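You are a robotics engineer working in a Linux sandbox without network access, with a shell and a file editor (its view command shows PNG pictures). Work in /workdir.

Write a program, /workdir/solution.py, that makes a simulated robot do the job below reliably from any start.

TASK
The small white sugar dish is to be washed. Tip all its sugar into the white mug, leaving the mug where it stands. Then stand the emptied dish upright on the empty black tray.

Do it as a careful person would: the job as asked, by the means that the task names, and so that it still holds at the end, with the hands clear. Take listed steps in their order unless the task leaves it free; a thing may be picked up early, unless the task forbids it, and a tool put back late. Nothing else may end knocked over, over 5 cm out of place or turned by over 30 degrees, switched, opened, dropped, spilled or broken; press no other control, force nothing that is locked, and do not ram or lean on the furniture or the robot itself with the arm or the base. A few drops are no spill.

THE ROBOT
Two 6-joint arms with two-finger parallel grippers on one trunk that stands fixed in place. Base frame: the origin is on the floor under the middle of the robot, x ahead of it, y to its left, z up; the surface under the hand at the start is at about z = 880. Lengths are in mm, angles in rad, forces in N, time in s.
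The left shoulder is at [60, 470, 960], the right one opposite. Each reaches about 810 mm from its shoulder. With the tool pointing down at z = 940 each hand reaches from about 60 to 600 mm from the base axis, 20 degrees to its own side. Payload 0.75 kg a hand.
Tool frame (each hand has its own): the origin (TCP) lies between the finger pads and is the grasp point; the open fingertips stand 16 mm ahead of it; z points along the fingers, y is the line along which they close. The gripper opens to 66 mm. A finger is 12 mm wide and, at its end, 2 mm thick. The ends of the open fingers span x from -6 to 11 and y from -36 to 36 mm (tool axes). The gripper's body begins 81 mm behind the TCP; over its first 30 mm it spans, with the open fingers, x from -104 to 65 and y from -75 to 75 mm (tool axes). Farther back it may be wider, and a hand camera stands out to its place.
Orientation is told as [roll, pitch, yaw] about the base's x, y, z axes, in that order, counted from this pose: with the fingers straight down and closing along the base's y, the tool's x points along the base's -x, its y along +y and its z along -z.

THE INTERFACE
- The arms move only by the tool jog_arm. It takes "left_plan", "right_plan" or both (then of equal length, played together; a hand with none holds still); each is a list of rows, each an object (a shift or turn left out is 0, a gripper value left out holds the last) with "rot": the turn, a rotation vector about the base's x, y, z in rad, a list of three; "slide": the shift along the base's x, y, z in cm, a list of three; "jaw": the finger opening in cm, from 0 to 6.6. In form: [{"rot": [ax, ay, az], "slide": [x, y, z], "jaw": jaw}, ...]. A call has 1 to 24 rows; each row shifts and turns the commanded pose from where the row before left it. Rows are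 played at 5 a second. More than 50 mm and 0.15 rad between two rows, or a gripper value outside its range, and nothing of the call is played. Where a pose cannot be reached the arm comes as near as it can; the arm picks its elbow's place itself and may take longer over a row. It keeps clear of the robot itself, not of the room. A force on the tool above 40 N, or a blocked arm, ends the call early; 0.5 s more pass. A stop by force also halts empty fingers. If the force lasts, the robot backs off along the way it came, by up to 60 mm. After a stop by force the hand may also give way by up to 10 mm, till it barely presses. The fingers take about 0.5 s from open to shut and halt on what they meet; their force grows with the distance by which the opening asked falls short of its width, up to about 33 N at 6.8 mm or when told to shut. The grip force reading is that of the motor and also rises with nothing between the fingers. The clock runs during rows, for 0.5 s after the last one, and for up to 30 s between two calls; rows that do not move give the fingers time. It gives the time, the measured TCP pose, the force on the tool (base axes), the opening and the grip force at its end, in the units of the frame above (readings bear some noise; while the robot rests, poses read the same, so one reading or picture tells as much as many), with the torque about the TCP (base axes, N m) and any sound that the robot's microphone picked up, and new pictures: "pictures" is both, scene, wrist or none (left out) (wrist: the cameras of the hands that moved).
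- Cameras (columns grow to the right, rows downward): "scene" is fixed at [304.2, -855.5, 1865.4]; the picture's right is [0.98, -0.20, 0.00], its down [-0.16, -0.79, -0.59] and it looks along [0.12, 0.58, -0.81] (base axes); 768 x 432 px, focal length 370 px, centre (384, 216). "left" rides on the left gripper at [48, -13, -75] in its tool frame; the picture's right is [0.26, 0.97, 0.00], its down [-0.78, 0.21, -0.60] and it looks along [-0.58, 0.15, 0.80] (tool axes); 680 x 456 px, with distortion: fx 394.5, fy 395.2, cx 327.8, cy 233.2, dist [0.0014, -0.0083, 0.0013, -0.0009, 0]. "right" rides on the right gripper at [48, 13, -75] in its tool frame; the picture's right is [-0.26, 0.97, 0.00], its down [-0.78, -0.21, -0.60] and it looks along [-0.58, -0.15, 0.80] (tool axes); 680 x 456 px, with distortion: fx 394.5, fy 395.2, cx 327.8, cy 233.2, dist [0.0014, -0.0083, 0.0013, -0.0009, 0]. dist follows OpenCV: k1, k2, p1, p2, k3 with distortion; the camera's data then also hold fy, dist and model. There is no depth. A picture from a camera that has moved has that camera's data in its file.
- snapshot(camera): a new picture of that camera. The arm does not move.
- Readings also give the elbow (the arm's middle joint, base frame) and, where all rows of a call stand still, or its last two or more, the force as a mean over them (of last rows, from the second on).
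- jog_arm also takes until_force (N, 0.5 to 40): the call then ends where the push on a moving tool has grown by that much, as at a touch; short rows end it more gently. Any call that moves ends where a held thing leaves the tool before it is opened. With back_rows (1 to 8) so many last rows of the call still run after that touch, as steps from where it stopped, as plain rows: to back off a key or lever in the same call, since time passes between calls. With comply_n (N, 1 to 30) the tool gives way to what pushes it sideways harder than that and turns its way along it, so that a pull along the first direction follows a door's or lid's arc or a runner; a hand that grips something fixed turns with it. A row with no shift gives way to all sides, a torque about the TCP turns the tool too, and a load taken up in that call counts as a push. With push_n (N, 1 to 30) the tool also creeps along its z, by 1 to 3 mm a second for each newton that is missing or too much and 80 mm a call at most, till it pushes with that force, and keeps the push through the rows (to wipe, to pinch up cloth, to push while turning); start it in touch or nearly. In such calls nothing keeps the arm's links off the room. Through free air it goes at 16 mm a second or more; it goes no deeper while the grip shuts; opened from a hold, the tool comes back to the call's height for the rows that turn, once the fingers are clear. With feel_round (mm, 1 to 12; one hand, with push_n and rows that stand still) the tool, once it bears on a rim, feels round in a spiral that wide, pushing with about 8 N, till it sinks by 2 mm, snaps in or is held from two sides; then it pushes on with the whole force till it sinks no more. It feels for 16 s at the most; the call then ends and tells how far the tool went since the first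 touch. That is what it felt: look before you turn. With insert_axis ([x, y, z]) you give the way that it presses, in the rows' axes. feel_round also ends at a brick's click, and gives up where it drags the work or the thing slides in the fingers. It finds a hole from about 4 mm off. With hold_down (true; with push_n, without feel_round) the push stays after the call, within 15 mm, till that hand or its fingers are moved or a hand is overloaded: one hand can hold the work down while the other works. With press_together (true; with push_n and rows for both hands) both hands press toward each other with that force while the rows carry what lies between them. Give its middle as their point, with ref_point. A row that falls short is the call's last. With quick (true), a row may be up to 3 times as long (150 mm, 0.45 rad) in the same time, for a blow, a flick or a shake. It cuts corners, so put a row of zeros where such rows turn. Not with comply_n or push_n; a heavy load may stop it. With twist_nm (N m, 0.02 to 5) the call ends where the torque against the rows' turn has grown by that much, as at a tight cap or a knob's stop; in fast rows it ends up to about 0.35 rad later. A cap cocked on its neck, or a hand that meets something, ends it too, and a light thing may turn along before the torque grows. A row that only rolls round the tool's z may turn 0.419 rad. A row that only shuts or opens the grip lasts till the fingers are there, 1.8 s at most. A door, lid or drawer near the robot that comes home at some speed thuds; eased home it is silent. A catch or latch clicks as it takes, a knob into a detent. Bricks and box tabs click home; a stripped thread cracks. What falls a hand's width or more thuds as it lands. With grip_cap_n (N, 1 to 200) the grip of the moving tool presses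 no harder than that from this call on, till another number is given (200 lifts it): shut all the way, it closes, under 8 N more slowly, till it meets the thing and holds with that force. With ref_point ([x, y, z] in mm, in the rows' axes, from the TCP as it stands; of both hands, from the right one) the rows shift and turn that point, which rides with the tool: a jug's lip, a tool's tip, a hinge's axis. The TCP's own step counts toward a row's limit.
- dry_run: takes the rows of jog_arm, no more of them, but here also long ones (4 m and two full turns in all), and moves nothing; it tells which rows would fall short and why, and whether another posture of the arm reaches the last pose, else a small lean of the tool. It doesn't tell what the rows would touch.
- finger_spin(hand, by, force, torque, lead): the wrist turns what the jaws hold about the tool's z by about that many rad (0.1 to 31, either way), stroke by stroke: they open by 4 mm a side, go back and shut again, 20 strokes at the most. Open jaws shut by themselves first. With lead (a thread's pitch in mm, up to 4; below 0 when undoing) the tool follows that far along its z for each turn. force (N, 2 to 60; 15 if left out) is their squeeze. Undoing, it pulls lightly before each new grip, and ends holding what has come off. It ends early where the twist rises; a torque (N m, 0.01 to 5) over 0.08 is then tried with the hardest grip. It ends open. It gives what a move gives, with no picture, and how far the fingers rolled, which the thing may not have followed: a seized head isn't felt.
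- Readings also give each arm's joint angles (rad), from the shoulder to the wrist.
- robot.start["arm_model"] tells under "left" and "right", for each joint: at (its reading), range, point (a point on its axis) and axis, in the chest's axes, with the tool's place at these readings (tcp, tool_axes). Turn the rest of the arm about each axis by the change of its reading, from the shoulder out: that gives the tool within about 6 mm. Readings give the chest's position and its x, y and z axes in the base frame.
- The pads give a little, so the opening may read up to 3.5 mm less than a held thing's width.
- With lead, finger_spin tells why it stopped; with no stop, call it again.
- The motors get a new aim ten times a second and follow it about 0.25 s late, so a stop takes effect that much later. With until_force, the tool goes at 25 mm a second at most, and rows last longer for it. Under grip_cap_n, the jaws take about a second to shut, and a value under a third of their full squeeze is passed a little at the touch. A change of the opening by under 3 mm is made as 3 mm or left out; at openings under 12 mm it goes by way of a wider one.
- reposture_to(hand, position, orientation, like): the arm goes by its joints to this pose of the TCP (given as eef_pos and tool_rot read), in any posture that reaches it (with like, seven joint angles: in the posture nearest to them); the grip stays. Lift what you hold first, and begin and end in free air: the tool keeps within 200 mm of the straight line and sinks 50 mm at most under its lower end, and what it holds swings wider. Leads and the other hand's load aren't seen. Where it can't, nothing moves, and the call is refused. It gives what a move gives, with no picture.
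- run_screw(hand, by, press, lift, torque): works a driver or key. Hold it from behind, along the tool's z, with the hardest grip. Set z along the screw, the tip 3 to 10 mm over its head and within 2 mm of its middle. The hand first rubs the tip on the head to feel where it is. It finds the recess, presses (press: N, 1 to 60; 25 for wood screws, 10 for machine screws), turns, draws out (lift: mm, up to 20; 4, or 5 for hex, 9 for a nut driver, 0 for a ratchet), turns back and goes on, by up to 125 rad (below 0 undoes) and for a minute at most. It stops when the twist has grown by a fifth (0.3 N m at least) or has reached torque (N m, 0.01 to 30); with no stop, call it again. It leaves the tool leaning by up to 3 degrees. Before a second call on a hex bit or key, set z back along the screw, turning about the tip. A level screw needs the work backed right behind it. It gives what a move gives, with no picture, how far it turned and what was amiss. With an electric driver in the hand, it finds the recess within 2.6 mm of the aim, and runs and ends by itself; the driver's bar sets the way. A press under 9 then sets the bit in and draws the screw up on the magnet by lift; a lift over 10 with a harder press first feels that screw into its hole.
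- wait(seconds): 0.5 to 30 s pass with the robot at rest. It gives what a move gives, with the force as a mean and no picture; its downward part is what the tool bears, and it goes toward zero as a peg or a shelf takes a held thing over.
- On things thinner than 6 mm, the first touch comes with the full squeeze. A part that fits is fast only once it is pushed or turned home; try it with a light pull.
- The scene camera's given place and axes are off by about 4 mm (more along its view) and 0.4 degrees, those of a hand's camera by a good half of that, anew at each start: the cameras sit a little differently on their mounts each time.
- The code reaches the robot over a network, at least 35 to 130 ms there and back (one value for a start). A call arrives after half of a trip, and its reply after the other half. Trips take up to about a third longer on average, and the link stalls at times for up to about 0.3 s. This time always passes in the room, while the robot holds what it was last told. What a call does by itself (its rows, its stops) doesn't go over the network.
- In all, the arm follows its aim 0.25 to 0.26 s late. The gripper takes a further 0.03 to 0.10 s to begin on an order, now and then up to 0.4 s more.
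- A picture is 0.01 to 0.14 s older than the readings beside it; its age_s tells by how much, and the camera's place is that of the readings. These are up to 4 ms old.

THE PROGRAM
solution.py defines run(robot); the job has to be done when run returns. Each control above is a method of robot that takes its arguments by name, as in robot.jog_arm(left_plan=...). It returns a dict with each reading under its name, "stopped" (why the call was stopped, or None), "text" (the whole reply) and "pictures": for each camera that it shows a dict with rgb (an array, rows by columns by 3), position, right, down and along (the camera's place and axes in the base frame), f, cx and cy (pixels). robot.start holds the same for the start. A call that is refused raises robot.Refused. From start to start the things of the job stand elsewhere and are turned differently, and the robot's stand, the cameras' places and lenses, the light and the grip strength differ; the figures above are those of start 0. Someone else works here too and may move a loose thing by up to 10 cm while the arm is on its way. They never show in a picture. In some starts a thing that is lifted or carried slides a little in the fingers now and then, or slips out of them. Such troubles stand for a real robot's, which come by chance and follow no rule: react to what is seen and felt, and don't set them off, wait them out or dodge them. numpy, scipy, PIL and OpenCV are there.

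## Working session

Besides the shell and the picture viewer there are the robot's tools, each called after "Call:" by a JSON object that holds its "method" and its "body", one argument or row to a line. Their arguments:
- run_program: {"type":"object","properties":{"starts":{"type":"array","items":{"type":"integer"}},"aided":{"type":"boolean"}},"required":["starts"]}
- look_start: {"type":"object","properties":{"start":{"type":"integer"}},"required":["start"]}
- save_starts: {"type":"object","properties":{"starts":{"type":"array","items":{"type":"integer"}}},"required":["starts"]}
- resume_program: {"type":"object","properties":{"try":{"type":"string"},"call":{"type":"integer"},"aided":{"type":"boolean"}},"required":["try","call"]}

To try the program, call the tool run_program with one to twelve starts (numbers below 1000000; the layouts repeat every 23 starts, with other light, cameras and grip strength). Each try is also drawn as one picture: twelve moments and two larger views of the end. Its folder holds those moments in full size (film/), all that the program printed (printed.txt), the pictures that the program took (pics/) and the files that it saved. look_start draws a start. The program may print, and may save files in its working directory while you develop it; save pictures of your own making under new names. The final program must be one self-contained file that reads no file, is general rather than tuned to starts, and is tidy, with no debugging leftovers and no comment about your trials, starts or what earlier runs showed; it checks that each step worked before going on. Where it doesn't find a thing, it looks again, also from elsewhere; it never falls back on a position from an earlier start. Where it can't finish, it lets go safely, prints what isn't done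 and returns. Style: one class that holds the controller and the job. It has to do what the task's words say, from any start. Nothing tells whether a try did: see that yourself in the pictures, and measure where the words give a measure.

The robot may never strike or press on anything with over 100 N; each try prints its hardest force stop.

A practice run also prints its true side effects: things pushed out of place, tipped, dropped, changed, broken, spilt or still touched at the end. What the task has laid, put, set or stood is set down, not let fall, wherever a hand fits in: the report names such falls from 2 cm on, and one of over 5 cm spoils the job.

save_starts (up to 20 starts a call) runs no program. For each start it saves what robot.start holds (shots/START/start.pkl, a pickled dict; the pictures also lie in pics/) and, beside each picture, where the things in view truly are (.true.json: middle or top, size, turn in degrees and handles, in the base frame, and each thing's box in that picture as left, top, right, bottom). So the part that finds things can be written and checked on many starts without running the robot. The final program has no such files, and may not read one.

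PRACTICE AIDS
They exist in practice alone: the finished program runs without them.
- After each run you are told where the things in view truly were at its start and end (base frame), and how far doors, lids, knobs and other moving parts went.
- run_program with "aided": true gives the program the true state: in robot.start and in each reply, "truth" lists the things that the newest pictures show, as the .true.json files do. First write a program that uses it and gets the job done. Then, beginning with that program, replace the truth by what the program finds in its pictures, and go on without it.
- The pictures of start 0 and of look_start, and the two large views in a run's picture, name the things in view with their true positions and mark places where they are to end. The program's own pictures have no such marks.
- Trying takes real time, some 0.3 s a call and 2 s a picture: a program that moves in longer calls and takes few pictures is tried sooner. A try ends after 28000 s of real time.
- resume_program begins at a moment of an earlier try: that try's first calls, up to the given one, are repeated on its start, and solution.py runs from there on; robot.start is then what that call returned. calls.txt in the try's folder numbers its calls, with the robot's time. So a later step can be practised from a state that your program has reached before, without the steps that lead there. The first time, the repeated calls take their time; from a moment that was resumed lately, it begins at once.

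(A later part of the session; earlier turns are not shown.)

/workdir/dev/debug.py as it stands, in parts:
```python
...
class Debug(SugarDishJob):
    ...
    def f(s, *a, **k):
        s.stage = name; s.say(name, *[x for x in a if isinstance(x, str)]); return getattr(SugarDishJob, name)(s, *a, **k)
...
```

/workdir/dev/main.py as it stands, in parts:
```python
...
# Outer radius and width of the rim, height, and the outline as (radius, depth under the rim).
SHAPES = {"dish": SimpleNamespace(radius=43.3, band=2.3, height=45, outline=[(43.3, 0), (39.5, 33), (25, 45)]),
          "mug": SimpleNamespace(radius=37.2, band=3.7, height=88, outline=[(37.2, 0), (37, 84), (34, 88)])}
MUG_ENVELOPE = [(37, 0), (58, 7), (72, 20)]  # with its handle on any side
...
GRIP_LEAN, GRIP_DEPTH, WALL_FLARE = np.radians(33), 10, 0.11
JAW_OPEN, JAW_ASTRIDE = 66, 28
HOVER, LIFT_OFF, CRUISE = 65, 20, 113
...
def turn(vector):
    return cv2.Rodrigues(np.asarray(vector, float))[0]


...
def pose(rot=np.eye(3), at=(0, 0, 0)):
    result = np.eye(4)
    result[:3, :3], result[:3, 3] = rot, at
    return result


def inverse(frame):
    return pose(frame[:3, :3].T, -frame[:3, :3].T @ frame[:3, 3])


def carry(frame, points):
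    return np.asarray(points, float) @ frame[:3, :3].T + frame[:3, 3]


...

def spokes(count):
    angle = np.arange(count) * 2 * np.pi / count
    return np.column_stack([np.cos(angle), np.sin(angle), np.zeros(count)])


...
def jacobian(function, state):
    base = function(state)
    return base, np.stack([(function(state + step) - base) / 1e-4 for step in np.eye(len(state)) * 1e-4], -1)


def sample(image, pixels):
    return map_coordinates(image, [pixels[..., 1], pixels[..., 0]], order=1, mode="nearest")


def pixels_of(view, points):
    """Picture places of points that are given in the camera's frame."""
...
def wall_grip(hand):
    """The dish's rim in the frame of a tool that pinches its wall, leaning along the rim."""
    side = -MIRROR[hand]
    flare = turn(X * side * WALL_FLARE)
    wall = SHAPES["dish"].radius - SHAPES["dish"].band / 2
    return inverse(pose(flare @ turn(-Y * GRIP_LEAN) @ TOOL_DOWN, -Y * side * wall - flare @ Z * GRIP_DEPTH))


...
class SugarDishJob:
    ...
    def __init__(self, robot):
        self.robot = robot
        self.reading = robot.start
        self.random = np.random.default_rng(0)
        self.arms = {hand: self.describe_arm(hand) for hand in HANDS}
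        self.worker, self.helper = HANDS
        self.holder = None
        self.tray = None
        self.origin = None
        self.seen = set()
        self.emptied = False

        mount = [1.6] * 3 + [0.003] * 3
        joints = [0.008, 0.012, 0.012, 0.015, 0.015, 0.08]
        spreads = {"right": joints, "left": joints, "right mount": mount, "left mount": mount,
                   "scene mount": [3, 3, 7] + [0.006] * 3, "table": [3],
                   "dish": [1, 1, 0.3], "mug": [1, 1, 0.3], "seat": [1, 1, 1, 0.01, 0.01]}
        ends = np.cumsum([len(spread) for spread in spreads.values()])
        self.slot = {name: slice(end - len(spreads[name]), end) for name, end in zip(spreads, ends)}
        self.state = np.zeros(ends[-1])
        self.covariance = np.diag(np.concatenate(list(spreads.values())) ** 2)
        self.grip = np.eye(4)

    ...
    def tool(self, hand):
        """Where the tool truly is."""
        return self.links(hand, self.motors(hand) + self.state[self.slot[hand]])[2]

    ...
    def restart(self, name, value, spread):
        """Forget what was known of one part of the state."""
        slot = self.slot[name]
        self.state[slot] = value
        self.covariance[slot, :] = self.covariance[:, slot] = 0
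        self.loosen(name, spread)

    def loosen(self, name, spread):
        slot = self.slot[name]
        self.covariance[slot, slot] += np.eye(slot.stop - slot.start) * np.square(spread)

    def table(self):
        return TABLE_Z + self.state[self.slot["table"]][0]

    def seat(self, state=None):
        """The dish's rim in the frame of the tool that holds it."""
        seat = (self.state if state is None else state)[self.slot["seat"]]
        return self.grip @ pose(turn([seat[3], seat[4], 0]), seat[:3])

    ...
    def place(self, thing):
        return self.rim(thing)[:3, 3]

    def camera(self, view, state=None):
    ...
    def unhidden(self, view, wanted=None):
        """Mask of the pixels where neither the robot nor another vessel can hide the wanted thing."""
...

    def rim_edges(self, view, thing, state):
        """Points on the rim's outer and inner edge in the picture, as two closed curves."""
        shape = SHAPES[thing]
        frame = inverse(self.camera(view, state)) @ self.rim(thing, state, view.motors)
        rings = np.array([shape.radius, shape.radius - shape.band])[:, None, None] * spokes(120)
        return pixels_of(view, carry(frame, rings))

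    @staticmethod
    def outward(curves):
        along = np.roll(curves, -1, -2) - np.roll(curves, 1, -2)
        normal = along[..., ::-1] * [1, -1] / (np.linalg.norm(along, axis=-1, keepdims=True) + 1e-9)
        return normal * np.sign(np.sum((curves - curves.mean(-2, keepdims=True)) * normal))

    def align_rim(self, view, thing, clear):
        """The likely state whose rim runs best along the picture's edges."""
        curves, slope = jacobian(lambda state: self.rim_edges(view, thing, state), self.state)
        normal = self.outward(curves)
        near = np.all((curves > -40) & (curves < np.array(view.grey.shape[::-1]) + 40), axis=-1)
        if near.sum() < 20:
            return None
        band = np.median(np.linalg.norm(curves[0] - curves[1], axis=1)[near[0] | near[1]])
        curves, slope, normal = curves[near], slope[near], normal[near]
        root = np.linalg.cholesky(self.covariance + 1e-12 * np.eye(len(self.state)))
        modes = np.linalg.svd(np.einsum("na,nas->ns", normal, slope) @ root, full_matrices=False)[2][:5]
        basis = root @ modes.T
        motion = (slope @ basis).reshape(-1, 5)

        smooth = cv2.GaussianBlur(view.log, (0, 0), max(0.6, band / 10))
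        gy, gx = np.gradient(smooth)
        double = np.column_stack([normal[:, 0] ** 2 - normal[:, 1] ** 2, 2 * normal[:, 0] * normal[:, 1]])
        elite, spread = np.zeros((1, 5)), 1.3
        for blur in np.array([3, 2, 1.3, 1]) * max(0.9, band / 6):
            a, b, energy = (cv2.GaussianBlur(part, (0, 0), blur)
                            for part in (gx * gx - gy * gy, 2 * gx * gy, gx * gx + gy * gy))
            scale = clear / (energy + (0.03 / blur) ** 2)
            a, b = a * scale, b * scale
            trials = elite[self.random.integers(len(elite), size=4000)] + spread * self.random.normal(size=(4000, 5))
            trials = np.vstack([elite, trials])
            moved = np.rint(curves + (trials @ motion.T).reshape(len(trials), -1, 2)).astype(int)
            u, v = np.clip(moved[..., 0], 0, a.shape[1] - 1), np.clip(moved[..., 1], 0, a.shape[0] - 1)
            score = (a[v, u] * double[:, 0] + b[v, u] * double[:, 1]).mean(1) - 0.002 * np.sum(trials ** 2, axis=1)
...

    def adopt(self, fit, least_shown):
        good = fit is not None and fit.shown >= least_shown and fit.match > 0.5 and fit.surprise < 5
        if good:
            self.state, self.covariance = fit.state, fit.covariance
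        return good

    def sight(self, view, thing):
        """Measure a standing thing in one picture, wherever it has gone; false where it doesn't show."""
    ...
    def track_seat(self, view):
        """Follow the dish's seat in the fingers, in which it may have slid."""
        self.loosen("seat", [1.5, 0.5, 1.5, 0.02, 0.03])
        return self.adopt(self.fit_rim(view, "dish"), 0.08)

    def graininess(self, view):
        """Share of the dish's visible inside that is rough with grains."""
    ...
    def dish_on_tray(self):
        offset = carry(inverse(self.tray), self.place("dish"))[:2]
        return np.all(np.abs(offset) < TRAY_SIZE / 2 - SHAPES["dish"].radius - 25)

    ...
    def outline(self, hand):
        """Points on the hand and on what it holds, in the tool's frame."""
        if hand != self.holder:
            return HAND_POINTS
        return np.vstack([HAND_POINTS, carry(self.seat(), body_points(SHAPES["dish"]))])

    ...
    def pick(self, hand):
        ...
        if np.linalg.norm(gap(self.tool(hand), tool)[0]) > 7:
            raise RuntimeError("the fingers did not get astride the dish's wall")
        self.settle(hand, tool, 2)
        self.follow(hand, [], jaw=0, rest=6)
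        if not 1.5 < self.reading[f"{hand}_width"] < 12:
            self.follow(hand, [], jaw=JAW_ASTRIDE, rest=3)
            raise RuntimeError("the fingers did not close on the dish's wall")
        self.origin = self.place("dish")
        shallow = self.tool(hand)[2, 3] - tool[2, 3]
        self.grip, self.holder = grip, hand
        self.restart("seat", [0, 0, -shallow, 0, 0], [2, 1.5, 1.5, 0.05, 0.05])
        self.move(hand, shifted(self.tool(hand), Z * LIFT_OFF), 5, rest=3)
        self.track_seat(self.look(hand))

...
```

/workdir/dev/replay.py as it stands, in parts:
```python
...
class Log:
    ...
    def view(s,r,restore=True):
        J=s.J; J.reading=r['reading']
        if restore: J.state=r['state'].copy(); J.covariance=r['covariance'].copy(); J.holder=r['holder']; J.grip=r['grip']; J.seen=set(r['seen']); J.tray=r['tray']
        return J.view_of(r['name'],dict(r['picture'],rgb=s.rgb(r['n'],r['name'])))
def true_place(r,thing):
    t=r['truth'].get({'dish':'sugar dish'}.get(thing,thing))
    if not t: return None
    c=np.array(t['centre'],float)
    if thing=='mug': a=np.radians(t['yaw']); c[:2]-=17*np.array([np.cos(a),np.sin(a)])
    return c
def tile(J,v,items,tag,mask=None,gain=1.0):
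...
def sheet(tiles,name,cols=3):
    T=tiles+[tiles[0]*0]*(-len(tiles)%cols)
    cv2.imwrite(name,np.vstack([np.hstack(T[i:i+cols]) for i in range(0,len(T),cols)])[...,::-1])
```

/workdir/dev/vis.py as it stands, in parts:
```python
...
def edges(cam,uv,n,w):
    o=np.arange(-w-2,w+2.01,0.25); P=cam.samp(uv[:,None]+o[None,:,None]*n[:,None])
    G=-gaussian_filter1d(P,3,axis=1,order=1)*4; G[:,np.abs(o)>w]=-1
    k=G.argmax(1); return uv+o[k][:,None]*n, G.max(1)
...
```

View /tmp/s.png

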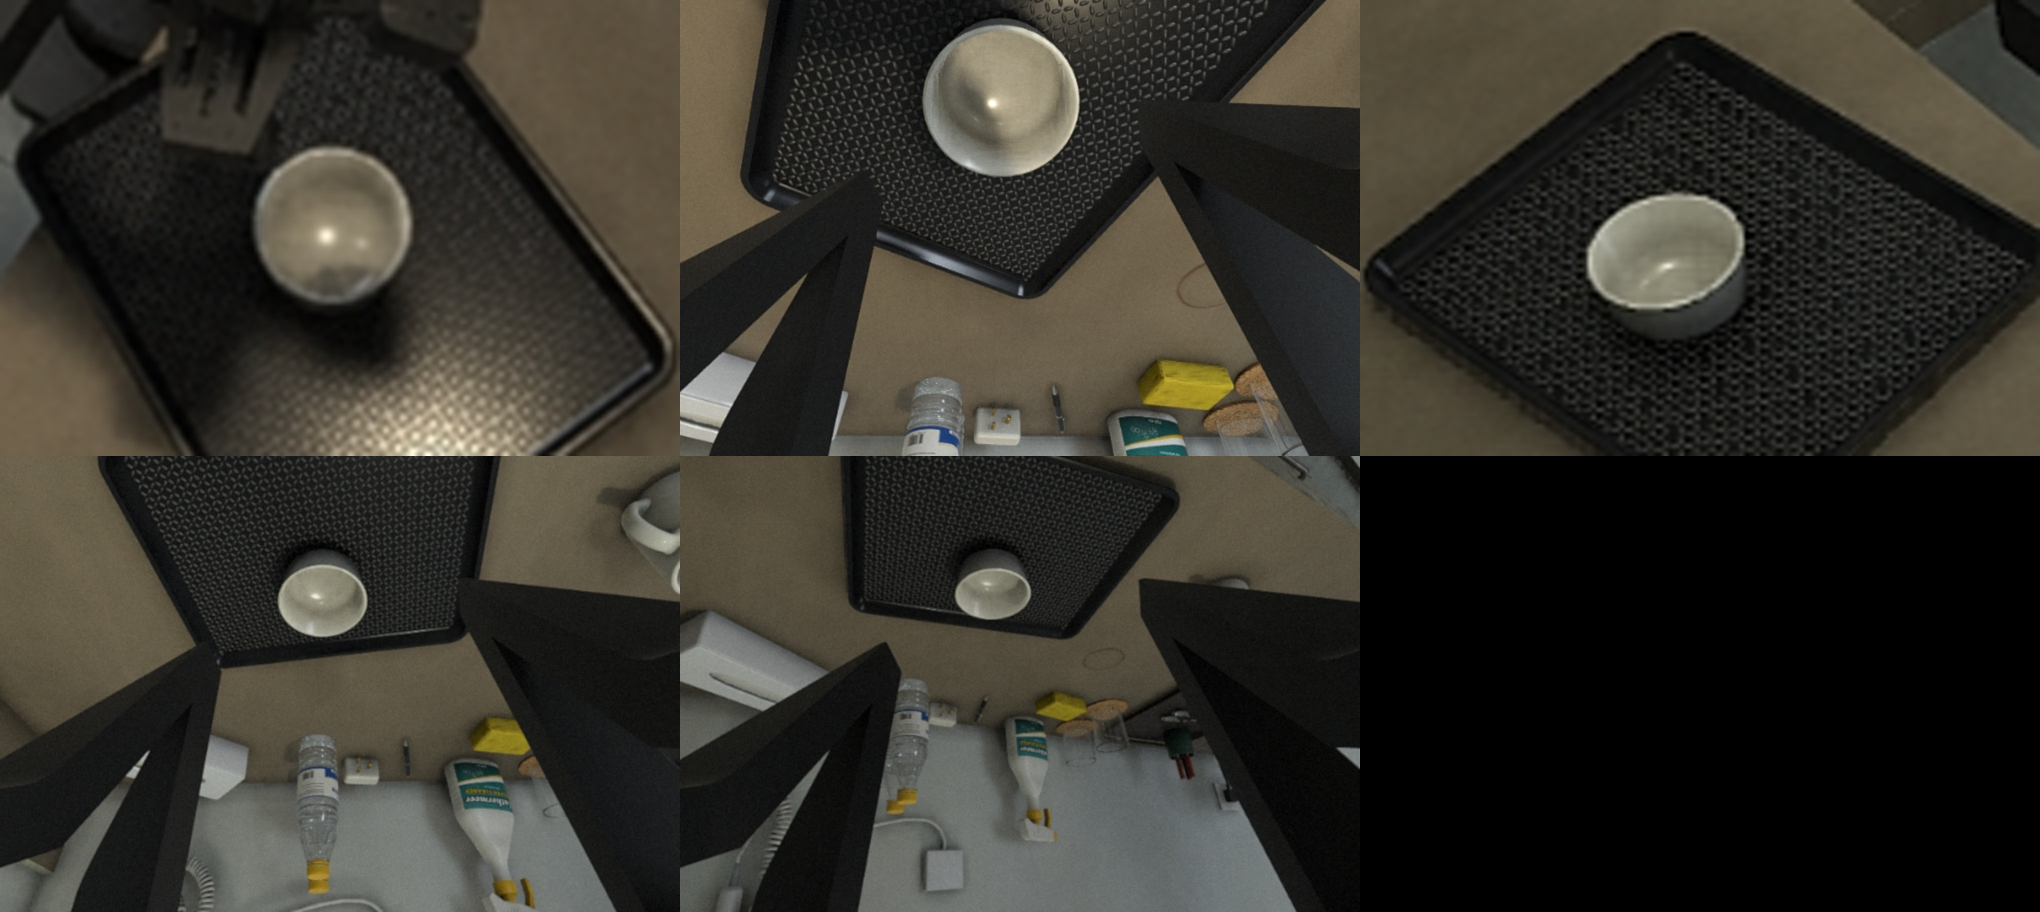

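```bash
cd /workdir/dev && cp main.py main_v1.py && python - <<'EOF'
s=open('main.py').read()
def rep(a,b,cnt=1):
    global s
    assert s.count(a)>=1,a
    s=s.replace(a,b)
rep('''SHAPES = {"dish": SimpleNamespace(radius=43.3, band=2.3, height=45, outline=[(43.3, 0), (39.5, 33), (25, 45)]),
          "mug": SimpleNamespace(radius=37.2, band=3.7, height=88, outline=[(37.2, 0), (37, 84), (34, 88)])}''',
'''SHAPES = {"dish": SimpleNamespace(radius=44.0, band=2.9, height=45, outline=[(44.0, 0), (39.9, 33.7), (25, 45)]),
          "mug": SimpleNamespace(radius=37.9, band=3.85, height=88, outline=[(37.9, 0), (37, 84), (34, 88)])}''')
rep('''        mount = [1.6] * 3 + [0.003] * 3
        joints = [0.008, 0.012, 0.012, 0.015, 0.015, 0.08]''','''        mount = [1.8, 1.8, 3.5] + [0.004] * 3
        joints = [0.02, 0.015, 0.015, 0.05, 0.03, 0.08]''')
rep('''"scene mount": [3, 3, 7] + [0.006] * 3''','''"scene mount": [5, 5, 8] + [0.007] * 3''')
rep('''"seat": [1, 1, 1, 0.01, 0.01]}''','''"seat": SEAT_AT_GRASP}''')
rep('''JAW_OPEN, JAW_ASTRIDE''','''# How far the dish's shift and turn along the tool's axes may be off when it is taken, and change between two looks.
SEAT_AT_GRASP = np.array([2.5, 0.8, 2.5, 0.03, 0.04, 0.03])
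SEAT_SLIDE = np.array([1.5, 0.2, 1.5, 0.01, 0.05, 0.01])
JAW_OPEN, JAW_ASTRIDE''')
rep('''        return self.grip @ pose(turn([seat[3], seat[4], 0]), seat[:3])''','''        return pose(turn(seat[3:]), seat[:3]) @ self.grip''')
a=s.index('    def rim_edges('); b=s.index('    def adopt(')
s=s[:a]+'''    def rim_edges(self, view, thing, state):
        """Curves in the picture along the rim's outer and inner edge.

        The camera of the holding hand sees the near side alone, but with the dish's shoulder as a third curve.
        """
        shape = SHAPES[thing]
        rings, around = [(shape.radius, 0), (shape.radius - shape.band, 0)], spokes(120)
        if thing == "dish" and view.name == self.holder:
            eye = (inverse(self.grip) @ self.arms[view.name].lens)[:3, 3]
            rings, around = rings + [shape.outline[1]], spokes(60, np.arctan2(eye[1], eye[0]) - 0.7, 1.4)
        frame = inverse(self.camera(view, state)) @ self.rim(thing, state, view.motors)
        return pixels_of(view, carry(frame, [around * radius - Z * depth for radius, depth in rings]))

    @staticmethod
    def outward(curves):
        along = np.gradient(curves, axis=-2)
        normal = along[..., ::-1] * [1, -1] / (np.linalg.norm(along, axis=-1, keepdims=True) + 1e-9)
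        return normal * np.sign(np.sum((curves - curves.mean(-2, keepdims=True)) * normal))

    def align_rim(self, view, thing, clear):
        """The likely state whose rim runs best along the picture's edges."""
        curves, slope = jacobian(lambda state: self.rim_edges(view, thing, state), self.state)
        normal = self.outward(curves)
        near = np.all((curves > -40) & (curves < np.array(view.grey.shape[::-1]) + 40), axis=-1)
        if near[0].sum() < 20:
            return None
        band = np.median(np.linalg.norm(curves[0] - curves[1], axis=1)[near[0]])
        curves, slope, normal = curves[near], slope[near], normal[near]
        root = np.linalg.cholesky(self.covariance + 1e-12 * np.eye(len(self.state)))
        modes = np.linalg.svd(np.einsum("na,nas->ns", normal, slope) @ root, full_matrices=False)[2][:5]
        basis = root @ modes.T
        motion = (slope @ basis).reshape(-1, 5)

        smooth = cv2.GaussianBlur(view.log, (0, 0), max(0.6, band / 10))
        gy, gx = np.gradient(smooth)
        double = np.column_stack([normal[:, 0] ** 2 - normal[:, 1] ** 2, 2 * normal[:, 0] * normal[:, 1]])
        elite, spread = np.zeros((1, 5)), 1.3
        for blur in np.array([3, 2, 1.3, 1]) * max(0.9, band / 6):
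            a, b, energy = (cv2.GaussianBlur(part, (0, 0), blur)
                            for part in (gx * gx - gy * gy, 2 * gx * gy, gx * gx + gy * gy))
            scale = clear / (energy + (0.03 / blur) ** 2)
            a, b = a * scale, b * scale
            trials = elite[self.random.integers(len(elite), size=4000)] + spread * self.random.normal(size=(4000, 5))
            trials = np.vstack([elite, trials])
            moved = np.rint(curves + (trials @ motion.T).reshape(len(trials), -1, 2)).astype(int)
            u, v = np.clip(moved[..., 0], 0, a.shape[1] - 1), np.clip(moved[..., 1], 0, a.shape[0] - 1)
            score = (a[v, u] * double[:, 0] + b[v, u] * double[:, 1]).mean(1) - 0.002 * np.sum(trials ** 2, axis=1)
            elite, spread = trials[np.argsort(-score)[:25]], spread * 0.35
        return self.state + basis @ elite[0]

    def fit_rim(self, view, thing):
        """Fit the state to the thing's rim in one picture; the estimate itself stays as it is."""
        held = thing == "dish" and view.name == self.holder
        clear = np.pad(np.ones_like(view.grey)[6:, 6:], 3) if held else self.unhidden(view, thing)
        state = self.align_rim(view, thing, clear)
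        if state is None:
            return None
        information = np.linalg.inv(self.covariance)
        offsets = np.arange(-13, 13.1, 0.25)
        for reach in (1.6, 1.0, 0.7, 0.5):
            curves = self.rim_edges(view, thing, state)
            normal = self.outward(curves)
            band = np.abs(np.sum((curves[0] - curves[1]) * normal[0], axis=1))
            shown = sample(clear, curves) > 0.99
            if shown.sum() < 24:
                return None
            profile = sample(view.grey, curves[:, :, None] + offsets[:, None] * normal[:, :, None])
            rise = 4 * gaussian_filter1d(uniform_filter1d(profile, 3, axis=1), 3, axis=2, order=1)
            rise = np.abs(rise) if held else rise * np.array([-1, 1])[:, None, None]
            peak = (rise >= np.roll(rise, 1, 2)) & (rise >= np.roll(rise, -1, 2))
            rise = rise * peak * (np.abs(offsets) <= reach * np.clip(0.45 * band, 2.2, 6)[:, None])
            found = curves + offsets[rise.argmax(2)][..., None] * normal
            contrast = rise.max(2) / (sample(view.grey, found) + 20)
            weight = shown * np.clip((contrast - 0.006) / 0.02, 0, 1)
            noise = 0.5 + 0.03 * np.median(band[shown.any(0)])

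            def misses(trial):
                return np.sum((self.rim_edges(view, thing, trial) - found) * normal, axis=-1).ravel()

            for _ in range(2):
                miss, slope = jacobian(misses, state)
                trust = weight.ravel() / (1 + (miss / (2.5 * reach * noise)) ** 2) / (8 * noise ** 2)
                # Blur widens or narrows a rim as a whole, so its size is trusted less than its place.
                pull = np.diag(trust) - np.outer(trust, trust) / (trust.sum() + 1 / 0.35 ** 2)
                total = information + slope.T @ pull @ slope
                state = state - np.linalg.solve(total, information @ (state - self.state) + slope.T @ pull @ miss)
        agree = (weight > 0.3) & (np.abs(misses(state)).reshape(shown.shape) < 1.6 * noise)
        change = state - self.state
        return SimpleNamespace(state=state, covariance=np.linalg.inv(total), shown=shown.mean(),
                               parts=agree.sum(1) / np.maximum(shown.sum(1), 1),
                               match=agree.sum() / shown.sum(), surprise=np.sqrt(change @ information @ change))

'''+s[b:]
rep('''def spokes(count):
    angle = np.arange(count) * 2 * np.pi / count''','''def spokes(count, first=0.0, span=2 * np.pi):
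    angle = first + np.arange(count) * span / count''')
rep('''        self.loosen("seat", [1.5, 0.5, 1.5, 0.02, 0.03])
        return self.adopt(self.fit_rim(view, "dish"), 0.08)''','''        self.loosen("seat", SEAT_SLIDE)
        return self.adopt(self.fit_rim(view, "dish"), 0.4)''')
rep('''        shallow = self.tool(hand)[2, 3] - tool[2, 3]
''','''        shallow = self.tool(hand)[:3, :3].T @ Z * (tool[2, 3] - self.tool(hand)[2, 3])
''')
rep('''self.restart("seat", [0, 0, -shallow, 0, 0], [2, 1.5, 1.5, 0.05, 0.05])''','''self.restart("seat", [*shallow, 0, 0, 0], SEAT_AT_GRASP)''')
open('main.py','w').write(s)
EOF
cat > t16.py <<'EOF'
# re-run the estimator over a recorded run with the present code (the motions are the recorded ones)
from replay import *
L=Log(sys.argv[1]); J=L.J; last=int(sys.argv[2]); T=[]; show=[int(i) for i in sys.argv[3].split(',')] if len(sys.argv)>3 else []
fits=[]
def wrap(view,thing,f=J.fit_rim):
    r=f(view,thing); fits.append(f'({np.round(r.parts*100).astype(int)} s{r.shown:.2f} u{r.surprise:.1f})' if r else '(-)'); return r
def wrap2(*a,f=J.ring_candidates):
    r=f(*a); fits.append('ring'+','.join('%.2f'%c[0] for c in r[:2])); return r
J.fit_rim=wrap; J.ring_candidates=wrap2
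def err(r,thing):
    c=true_place(r,thing)
    if c is None: return ''
    rim=J.rim(thing); return f"err {carry(rim,-Z*SHAPES[thing].height/2)-c} tilt {np.degrees(np.arccos(min(1,rim[2,2]))):.1f}/{r['truth'][{'dish':'sugar dish'}.get(thing,thing)]['tilt']}"
for r in L.rec:
    if r['n']>last: break
    J.reading=r['reading']; J.tray=r['tray']
    if r['holder']!=J.holder:
        if r['holder']: J.grip,J.holder=wall_grip(r['holder']),r['holder']; J.restart('seat',np.zeros(6),SEAT_AT_GRASP)
        else: J.holder=None; J.restart('dish',[*true_place(r,'dish')[:2]+4,0],[8,8,.5]); J.state[J.slot['dish']][2]=4*J.dish_on_tray()
    v=L.view(r,False)
    if r['n']==0 and r['name']!='scene' and len(J.seen)==2: continue
    if r['name']==J.holder:
        fits.clear(); before=J.state.copy(); ok=J.track_seat(v); print(r['n'],r['name'],'seat',ok,*fits,J.state[J.slot['seat']]*[1,1,1,57.3,57.3,57.3],err(r,'dish'),'grain %.2f'%J.graininess(v))
        if r['n'] in show: T.append(tile(J,v,[('dish',before,(255,0,0)),('dish',J.state,(0,255,0))],str(r['n'])))
        continue
    for th in ('mug','dish'):
        if th=='dish' and J.holder: continue
        fits.clear(); before=J.state.copy(); ok=J.sight(v,th); print(r['n'],r['name'],th,ok,*fits,err(r,th))
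        if r['n'] in show and th in J.seen: T.append(tile(J,v,[(th,before,(255,0,0)),(th,J.state,(0,255,0))],str(r['n'])+th,J.unhidden(v,th)))
print(J.state[:12]*1000,J.state[12:24],J.table())
if T: sheet(T,'/tmp/s.png')
EOF
python t16.py 008_start1 80 21,25,33,53,58,65; python t16.py 008_start5 110
```

```text
0 scene mug True ring1.00,0.49 ([100 100] s1.00 u0.1) err [  5.3 -10.    0.1] tilt 0.0/0
0 scene dish True ring0.90,0.40 ([100  42] s1.00 u0.1) err [  4.1 -12.3  -0.4] tilt 0.0/0
1 scene mug True ring1.00,0.48 ([100 100] s1.00 u0.1) err [  5.5 -11.    0.2] tilt 0.0/0
1 scene dish True ring0.87 ([100  47] s1.00 u0.1) err [  4.5 -13.2  -0.3] tilt 0.0/0
4 right mug True ring0.92,0.38 ([ 98 100] s1.00 u1.5) err [ 3.6 -4.3  0.8] tilt 0.0/0
4 right dish False ring ([100 100] s0.10 u0.9) err [ 2.4 -5.3  0.3] tilt 0.0/0
6 right mug True ring0.99,0.36 ([100 100] s1.00 u1.7) err [ 2.6 -7.8  1. ] tilt 0.0/0
6 right dish True ring0.81 ([100  62] s1.00 u1.0) err [ 1.7 -8.1  0.3] tilt 0.0/0
8 right mug True ring0.63 ([100 100] s0.45 u2.0) err [ 4.7 -0.2  0.5] tilt 0.0/0
8 right dish True ring0.86 ([100  52] s1.00 u0.7) err [ 3.6 -0.1  0. ] tilt 0.0/0
10 right mug False ring (-) err [ 4.4 -0.2  0.4] tilt 0.0/0
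10 right dish True ring0.91 ([98 76] s1.00 u0.9) err [ 5.  -1.   0.8] tilt 0.0/0
13 right mug False ring (-) err [ 5.8 -1.   0.9] tilt 0.0/0
13 right dish True ring0.69 ([100  65] s0.87 u0.7) err [ 5.1 -0.9  0.7] tilt 0.0/0
14 scene mug True ring1.00,0.58 ([100 100] s1.00 u0.1) err [ 5.9 -0.7  1. ] tilt 0.0/0
14 scene dish True ring0.92 ([100  66] s0.82 u0.2) err [ 5.1 -0.9  0.7] tilt 0.0/0
21 right seat True ([ 96  67 100] s0.66 u2.3) [ 2.   1.4 -0.5  1.6 -1.2 -0.3] err [ 5.  -1.8  2.4] tilt 1.4/1 grain 0.12
22 scene mug True ring1.00,0.59 ([100 100] s1.00 u0.1) err [ 6.5 -0.9  0.9] tilt 0.0/0
25 right seat True ([96 81 87] s0.65 u0.7) [ 2.2  1.6 -1.6  1.9 -1.8 -0.3] err [ 3.5 -1.6  3.3] tilt 3.2/2 grain 0.12
26 scene mug True ring0.92 ([99 93] s1.00 u0.1) err [ 6.5 -0.8  0.9] tilt 0.0/0
27 left mug False ring0.35 ([ 6 43] s1.00 u3.0) err [ 6.5 -0.8  0.9] tilt 0.0/0
29 right seat True ([ 98  96 100] s0.66 u0.5) [ 2.1  1.8 -2.   2.  -2.1 -0.3] err [ 4.2 -3.4  3.4] tilt 27.3/29 grain 0.12
30 scene mug True ring0.86 ([93 93] s1.00 u0.1) err [ 6.5 -0.8  0.8] tilt 0.0/0
31 left mug True ring0.41 ([51 92] s0.42 u1.1) err [ 6.5 -0.8  0.9] tilt 0.0/0
33 right seat True ([100  92 100] s0.66 u0.2) [ 2.   1.9 -2.   2.  -2.3 -0.3] err [ 5.6 -5.2  2.9] tilt 49.0/51 grain 0.43
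34 scene mug True ring0.92 ([95 99] s0.86 u0.2) err [ 6.4 -0.7  0.9] tilt 0.0/0
35 left mug True ring0.65 ([ 56 100] s0.53 u0.3) err [ 6.3 -0.6  0.9] tilt 0.0/0
37 right seat True ([100 100 100] s0.66 u0.1) [ 1.9  1.9 -2.1  2.  -2.3 -0.3] err [ 6.1 -5.6  1.9] tilt 61.2/63 grain 0.71
38 scene mug True ring0.76 ([ 95 100] s0.51 u0.1) err [ 6.3 -0.6  0.9] tilt 0.0/0
39 left mug True ring0.62 ([ 38 100] s0.51 u0.1) err [ 6.3 -0.6  0.9] tilt 0.0/0
41 right seat True ([ 98 100 100] s0.66 u0.1) [ 1.9  2.  -2.2  2.1 -2.4 -0.3] err [ 5.9 -6.4  1.1] tilt 69.6/72 grain 0.74
42 scene mug False ring ([100 100] s0.18 u0.0) err [ 6.3 -0.6  0.9] tilt 0.0/0
43 left mug True ring0.53 ([ 36 100] s0.46 u0.2) err [ 6.3 -0.6  0.9] tilt 0.0/0
45 right seat True ([100 100 100] s0.66 u0.1) [ 1.9  2.  -2.2  2.2 -2.4 -0.3] err [ 5.5 -6.4  0.8] tilt 76.8/79 grain 0.97
46 scene mug False ring (-) err [ 6.3 -0.6  0.9] tilt 0.0/0
47 left mug True ring0.49 ([ 30 100] s0.45 u0.1) err [ 6.3 -0.6  0.9] tilt 0.0/0
49 right seat True ([ 98 100 100] s0.66 u0.2) [ 1.9  2.  -2.3  2.3 -2.5 -0.3] err [ 5.9 -7.4  0.1] tilt 83.2/86 grain 1.00
51 right seat True ([ 98 100 100] s0.66 u0.1) [ 1.9  2.1 -2.3  2.3 -2.6 -0.4] err [ 5.2 -7.3 -0.9] tilt 85.5/88 grain 1.00
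53 right seat True ([ 98 100 100] s0.66 u0.1) [ 1.8  2.1 -2.3  2.4 -2.6 -0.4] err [ 5.7 -7.  -1. ] tilt 93.5/96 grain 1.00
55 right seat True ([ 98 100 100] s0.66 u0.1) [ 1.8  2.1 -2.2  2.4 -2.6 -0.4] err [ 5.5 -6.7 -2.5] tilt 102.9/105 grain 1.00
58 right seat True ([ 98  96 100] s0.66 u0.1) [ 1.7  2.  -2.1  2.4 -2.6 -0.4] err [ 5.1 -6.6 -2.8] tilt 111.6/114 grain 0.00
59 right seat True ([100  96 100] s0.66 u0.1) [ 1.7  2.  -2.   2.5 -2.6 -0.4] err [ 5.1 -6.5 -2.8] tilt 111.6/114 grain 0.00
62 scene mug True ring0.94 ([99 94] s1.00 u0.1) err [ 6.3 -0.6  0.9] tilt 0.0/0
65 right seat True ([ 96  94 100] s0.66 u0.6) [ 2.   2.  -2.   2.2 -2.9 -0.2] err [ 2.3 -0.7  4.8] tilt 9.1/7 grain 0.00
75 right mug False ring (-) err [ 6.3 -0.6  0.9] tilt 0.0/0
75 right dish True ring0.60,0.36 ([100  24] s1.00 u0.8) err [ 5.5 -1.6  1.5] tilt 0.0/0
76 scene mug True ring0.99 ([100 100] s1.00 u0.1) err [ 5.9 -0.2  1. ] tilt 0.0/0
76 scene dish True ring0.61,0.36 ([100  61] s0.93 u2.7) err [ 4.7 -1.   1.8] tilt 0.0/0
[  2.4   8.4 -12.2 -11.5  -2.8 123.8  -7.3   1.3   2.6  -1.4  -1.9  90.5] [ 0.5  1.8  5.9 -0.   0.   0.   0.1 -0.1  0.1 -0.   0.  -0. ] 881.3278178996809
0 scene mug True ring0.96,0.46 ([ 97 100] s1.00 u0.2) err [ 3.4 -0.9  0. ] tilt 0.0/0
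0 scene dish True ring0.99,0.50 ([100  93] s1.00 u0.1) err [ 3.7 -0.3 -0.5] tilt 0.0/0
1 scene mug True ring0.96,0.33 ([ 97 100] s1.00 u0.2) err [3.6 0.  0. ] tilt 0.0/0
1 scene dish True ring0.99 ([100  95] s1.00 u0.1) err [ 3.8  0.4 -0.4] tilt 0.0/0
2 scene mug True ring0.96,0.31 ([ 97 100] s1.00 u0.2) err [3.8 0.7 0. ] tilt 0.0/0
2 scene dish True ring0.99 ([100  92] s1.00 u0.1) err [ 3.7  0.9 -0.5] tilt 0.0/0
5 left mug False ring (-) err [4.1 0.6 0. ] tilt 0.0/0
5 left dish True ring0.96 ([100  33] s1.00 u1.5) err [ 3. -2. -0.] tilt 0.0/0
7 left mug True ring0.50 ([75 44] s1.00 u1.3) err [ 2.  -4.8 -0.1] tilt 0.0/0
7 left dish True ring0.82 ([100  65] s1.00 u1.2) err [ 2.7 -4.1  0.1] tilt 0.0/0
10 left mug False ring (-) err [ 3.1 -4.6  0.4] tilt 0.0/0
10 left dish True ring0.77 ([100  58] s0.90 u0.9) err [ 3.  -3.  -0.5] tilt 0.0/0
11 scene mug True ring0.96,0.31 ([ 97 100] s1.00 u0.2) err [ 3.5 -3.1 -0.3] tilt 0.0/0
11 scene dish True ring0.99 ([100  90] s0.94 u0.1) err [ 3.1 -2.8 -0.5] tilt 0.0/0
16 left seat True ([ 23  50 100] s0.87 u1.1) [ 2.   0.1  2.  -0.5  0.2  0.2] err [ 4.4 -2.8 -2.7] tilt 0.7/3 grain 0.18
20 left seat True ([ 92  85 100] s0.83 u2.3) [ 2.2 -0.3 -1.4 -0.7 -4.1  0.2] err [ 4.6 -2.3 -0.2] tilt 1.1/1 grain 0.22
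27 scene mug True ring0.96,0.31 ([ 98 100] s1.00 u0.2) err [ 4.3 -2.4 -0.1] tilt 0.0/0
27 scene dish True ring0.99 ([100 100] s1.00 u0.7) err [ 4.9 -1.1 -0.4] tilt 0.0/0
30 right mug True ring0.84 ([ 98 100] s1.00 u1.3) err [ 4.7 -1.1  0.2] tilt 0.0/0
30 right dish False ring ([100 100] s0.19 u1.7) err [ 4.9 -0.8 -0.2] tilt 0.0/0
32 right mug True ring0.91 ([100 100] s1.00 u2.1) err [5.8 0.3 0. ] tilt 0.0/0
32 right dish True ring0.61 ([100  41] s1.00 u3.0) err [ 2.9 -1.1 -0.3] tilt 0.0/0
34 right mug False ring (-) err [ 1.1 -0.7  0.4] tilt 0.0/0
34 right dish True ring0.88 ([100  65] s1.00 u2.3) err [ 1.8 -1.5  1. ] tilt 0.0/0
36 right mug False ring (-) err [-0.6 -3.1  1. ] tilt 0.0/0
36 right dish True ring0.89 ([99 81] s1.00 u2.1) err [ 1.  -0.9  1.7] tilt 0.0/0
40 right mug False ring (-) err [-2.7 -2.6  2. ] tilt 0.0/0
40 right dish True ring0.80 ([100  69] s0.89 u1.4) err [ 0.5 -1.5  0.9] tilt 0.0/0
41 scene mug True ring0.96,0.32 ([ 98 100] s1.00 u0.1) err [-3.5 -3.2  1.2] tilt 0.0/0
41 scene dish True ring0.97 ([100  98] s1.00 u0.1) err [ 0.4 -1.5  0.9] tilt 0.0/0
48 right seat True ([ 85  68 100] s0.97 u2.6) [ 2.5  1.6 -0.9  0.8 -1.6  0.5] err [ 0.9 -0.8  0.7] tilt 0.8/1 grain 0.09
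49 scene mug True ring0.96,0.30 ([ 98 100] s1.00 u0.1) err [-2.8 -3.   1.2] tilt 0.0/0
52 right seat True ([82 84 93] s0.96 u1.1) [ 2.6  1.9 -2.2  1.2 -2.6  0.5] err [-3.  -0.1  2.1] tilt 3.5/2 grain 0.08
53 scene mug True ring0.75 ([88 97] s0.57 u0.2) err [-2.7 -2.9  1.1] tilt 0.0/0
54 left mug False ring (-) err [-2.7 -2.9  1.1] tilt 0.0/0
56 right seat True ([ 96  93 100] s0.95 u1.0) [ 2.7  2.2 -3.3  1.6 -3.3  0.5] err [-2.4 -2.1  3.3] tilt 27.4/30 grain 0.13
57 scene mug True ring0.60,0.37 ([81 84] s0.55 u0.1) err [-2.6 -2.9  1. ] tilt 0.0/0
58 left mug True ring0.41 ([ 32 100] s0.39 u0.5) err [-2.4 -3.3  0.9] tilt 0.0/0
60 right seat True ([100  91 100] s0.95 u0.5) [ 2.7  2.4 -3.6  1.8 -3.5  0.4] err [-2.7 -3.8  3.1] tilt 49.2/52 grain 0.37
61 scene mug True ring0.64 ([82 94] s0.58 u0.3) err [-2.3 -3.3  0.8] tilt 0.0/0
62 left mug True ring0.63 ([ 39 100] s0.54 u0.2) err [-2.4 -3.3  0.9] tilt 0.0/0
64 right seat True ([ 98  96 100] s0.95 u0.4) [ 2.6  2.5 -3.9  2.  -3.7  0.4] err [-2.1 -4.9  3.6] tilt 61.0/64 grain 0.58
65 scene mug True ring0.71 ([ 77 100] s0.61 u0.1) err [-2.4 -3.3  0.9] tilt 0.0/0
66 left mug True ring0.61 ([32 95] s0.52 u0.2) err [-2.4 -3.3  0.9] tilt 0.0/0
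68 right seat True ([100  96 100] s0.95 u0.4) [ 2.7  2.7 -4.2  2.1 -4.   0.4] err [-1.6 -5.4  2. ] tilt 69.7/73 grain 0.61
69 scene mug True ring0.63 ([74 96] s0.58 u0.1) err [-2.4 -3.3  0.9] tilt 0.0/0
70 left mug True ring0.58 ([ 29 100] s0.51 u0.1) err [-2.4 -3.3  0.8] tilt 0.0/0
72 right seat True ([100  96 100] s0.95 u0.2) [ 2.7  2.7 -4.4  2.2 -4.1  0.4] err [-1.3 -6.2  1.9] tilt 76.5/79 grain 0.88
73 scene mug True ring0.63,0.32 ([69 97] s0.56 u0.2) err [-2.4 -3.3  0.8] tilt 0.0/0
74 left mug True ring0.64 ([ 44 100] s0.56 u0.2) err [-2.4 -3.3  0.8] tilt 0.0/0
76 right seat True ([ 96  96 100] s0.95 u0.3) [ 2.6  2.8 -4.3  2.4 -4.3  0.3] err [-3.  -5.9  2.7] tilt 74.9/78 grain 0.90
78 right seat True ([ 94  95 100] s0.95 u0.2) [ 2.6  2.8 -4.4  2.5 -4.3  0.2] err [-2.2 -6.4  1.7] tilt 81.1/84 grain 0.86
80 right seat True ([100  96 100] s0.95 u0.1) [ 2.6  2.8 -4.4  2.5 -4.4  0.2] err [-2.1 -6.   1.5] tilt 89.6/93 grain 1.00
82 right seat True ([ 96  95 100] s0.95 u0.1) [ 2.6  2.9 -4.3  2.6 -4.4  0.1] err [-1.5 -7.1  0.6] tilt 99.4/102 grain 0.81
85 right seat True ([ 98  95 100] s0.95 u0.3) [ 2.6  2.8 -4.3  2.7 -4.3  0. ] err [-1.7 -6.8 -1.4] tilt 109.8/113 grain 0.00
86 right seat True ([ 94  95 100] s0.95 u0.2) [ 2.5  2.8 -4.1  2.7 -4.3  0. ] err [-1.7 -6.7 -1.4] tilt 109.8/113 grain 0.02
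89 scene mug True ring0.80 ([ 82 100] s0.66 u0.1) err [-2.4 -3.3  0.8] tilt 0.0/0
91 right seat True ([96 91 93] s0.95 u0.5) [ 2.8  2.7 -4.1  2.4 -4.7  0.2] err [-5.3  1.2  4.5] tilt 11.9/9 grain 0.00
92 scene mug True ring0.80 ([ 82 100] s0.66 u0.1) err [-2.4 -3.3  0.8] tilt 0.0/0
93 left mug False ring (-) err [-2.4 -3.3  0.8] tilt 0.0/0
95 right seat True ([93 91 98] s0.95 u0.2) [ 2.7  2.7 -4.1  2.4 -4.7  0.3] err [-3.8 -2.1  5.2] tilt 20.1/22 grain 0.03
96 scene mug True ring0.71 ([72 90] s0.65 u0.1) err [-2.4 -3.3  0.8] tilt 0.0/0
97 left mug True ring0.82 ([ 58 100] s0.66 u0.1) err [-2.4 -3.3  0.8] tilt 0.0/0
99 right seat True ([ 98  91 100] s0.96 u0.2) [ 2.6  2.7 -3.9  2.2 -4.7  0.3] err [-3.  -3.4  4.4] tilt 42.1/45 grain 0.00
100 scene mug True ring0.71 ([71 92] s0.63 u0.3) err [-2.4 -3.2  0.7] tilt 0.0/0
101 left mug True ring0.80 ([61 96] s0.69 u0.2) err [-2.4 -3.2  0.7] tilt 0.0/0
103 right seat True ([100  93 100] s0.96 u0.2) [ 2.5  2.6 -3.7  2.2 -4.6  0.3] err [-2.2 -4.8  2.8] tilt 53.5/56 grain 0.04
104 scene mug True ring0.77 ([ 80 100] s0.60 u0.1) err [-2.5 -3.2  0.7] tilt 0.0/0
105 left mug True ring0.79 ([ 49 100] s0.65 u0.1) err [-2.4 -3.2  0.7] tilt 0.0/0
107 right seat True ([100  97 100] s0.96 u0.1) [ 2.5  2.6 -3.6  2.3 -4.6  0.4] err [-2.2 -5.3  2.7] tilt 62.7/65 grain 0.06
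108 scene mug True ring0.77 ([ 76 100] s0.61 u0.1) err [-2.5 -3.2  0.7] tilt 0.0/0
109 left mug True ring0.79 ([ 56 100] s0.64 u0.1) err [-2.5 -3.2  0.7] tilt 0.0/0
[-36.8  -5.3   9.5  81.4  15.7 -35.  -15.5   1.7  -6.8  63.2  -9.2 -17.1] [-1.8 -1.6 -3.6 -0.   0.   0.   0.4  0.7 -0.7 -0.  -0.  -0. ] 880.7334743167327
```

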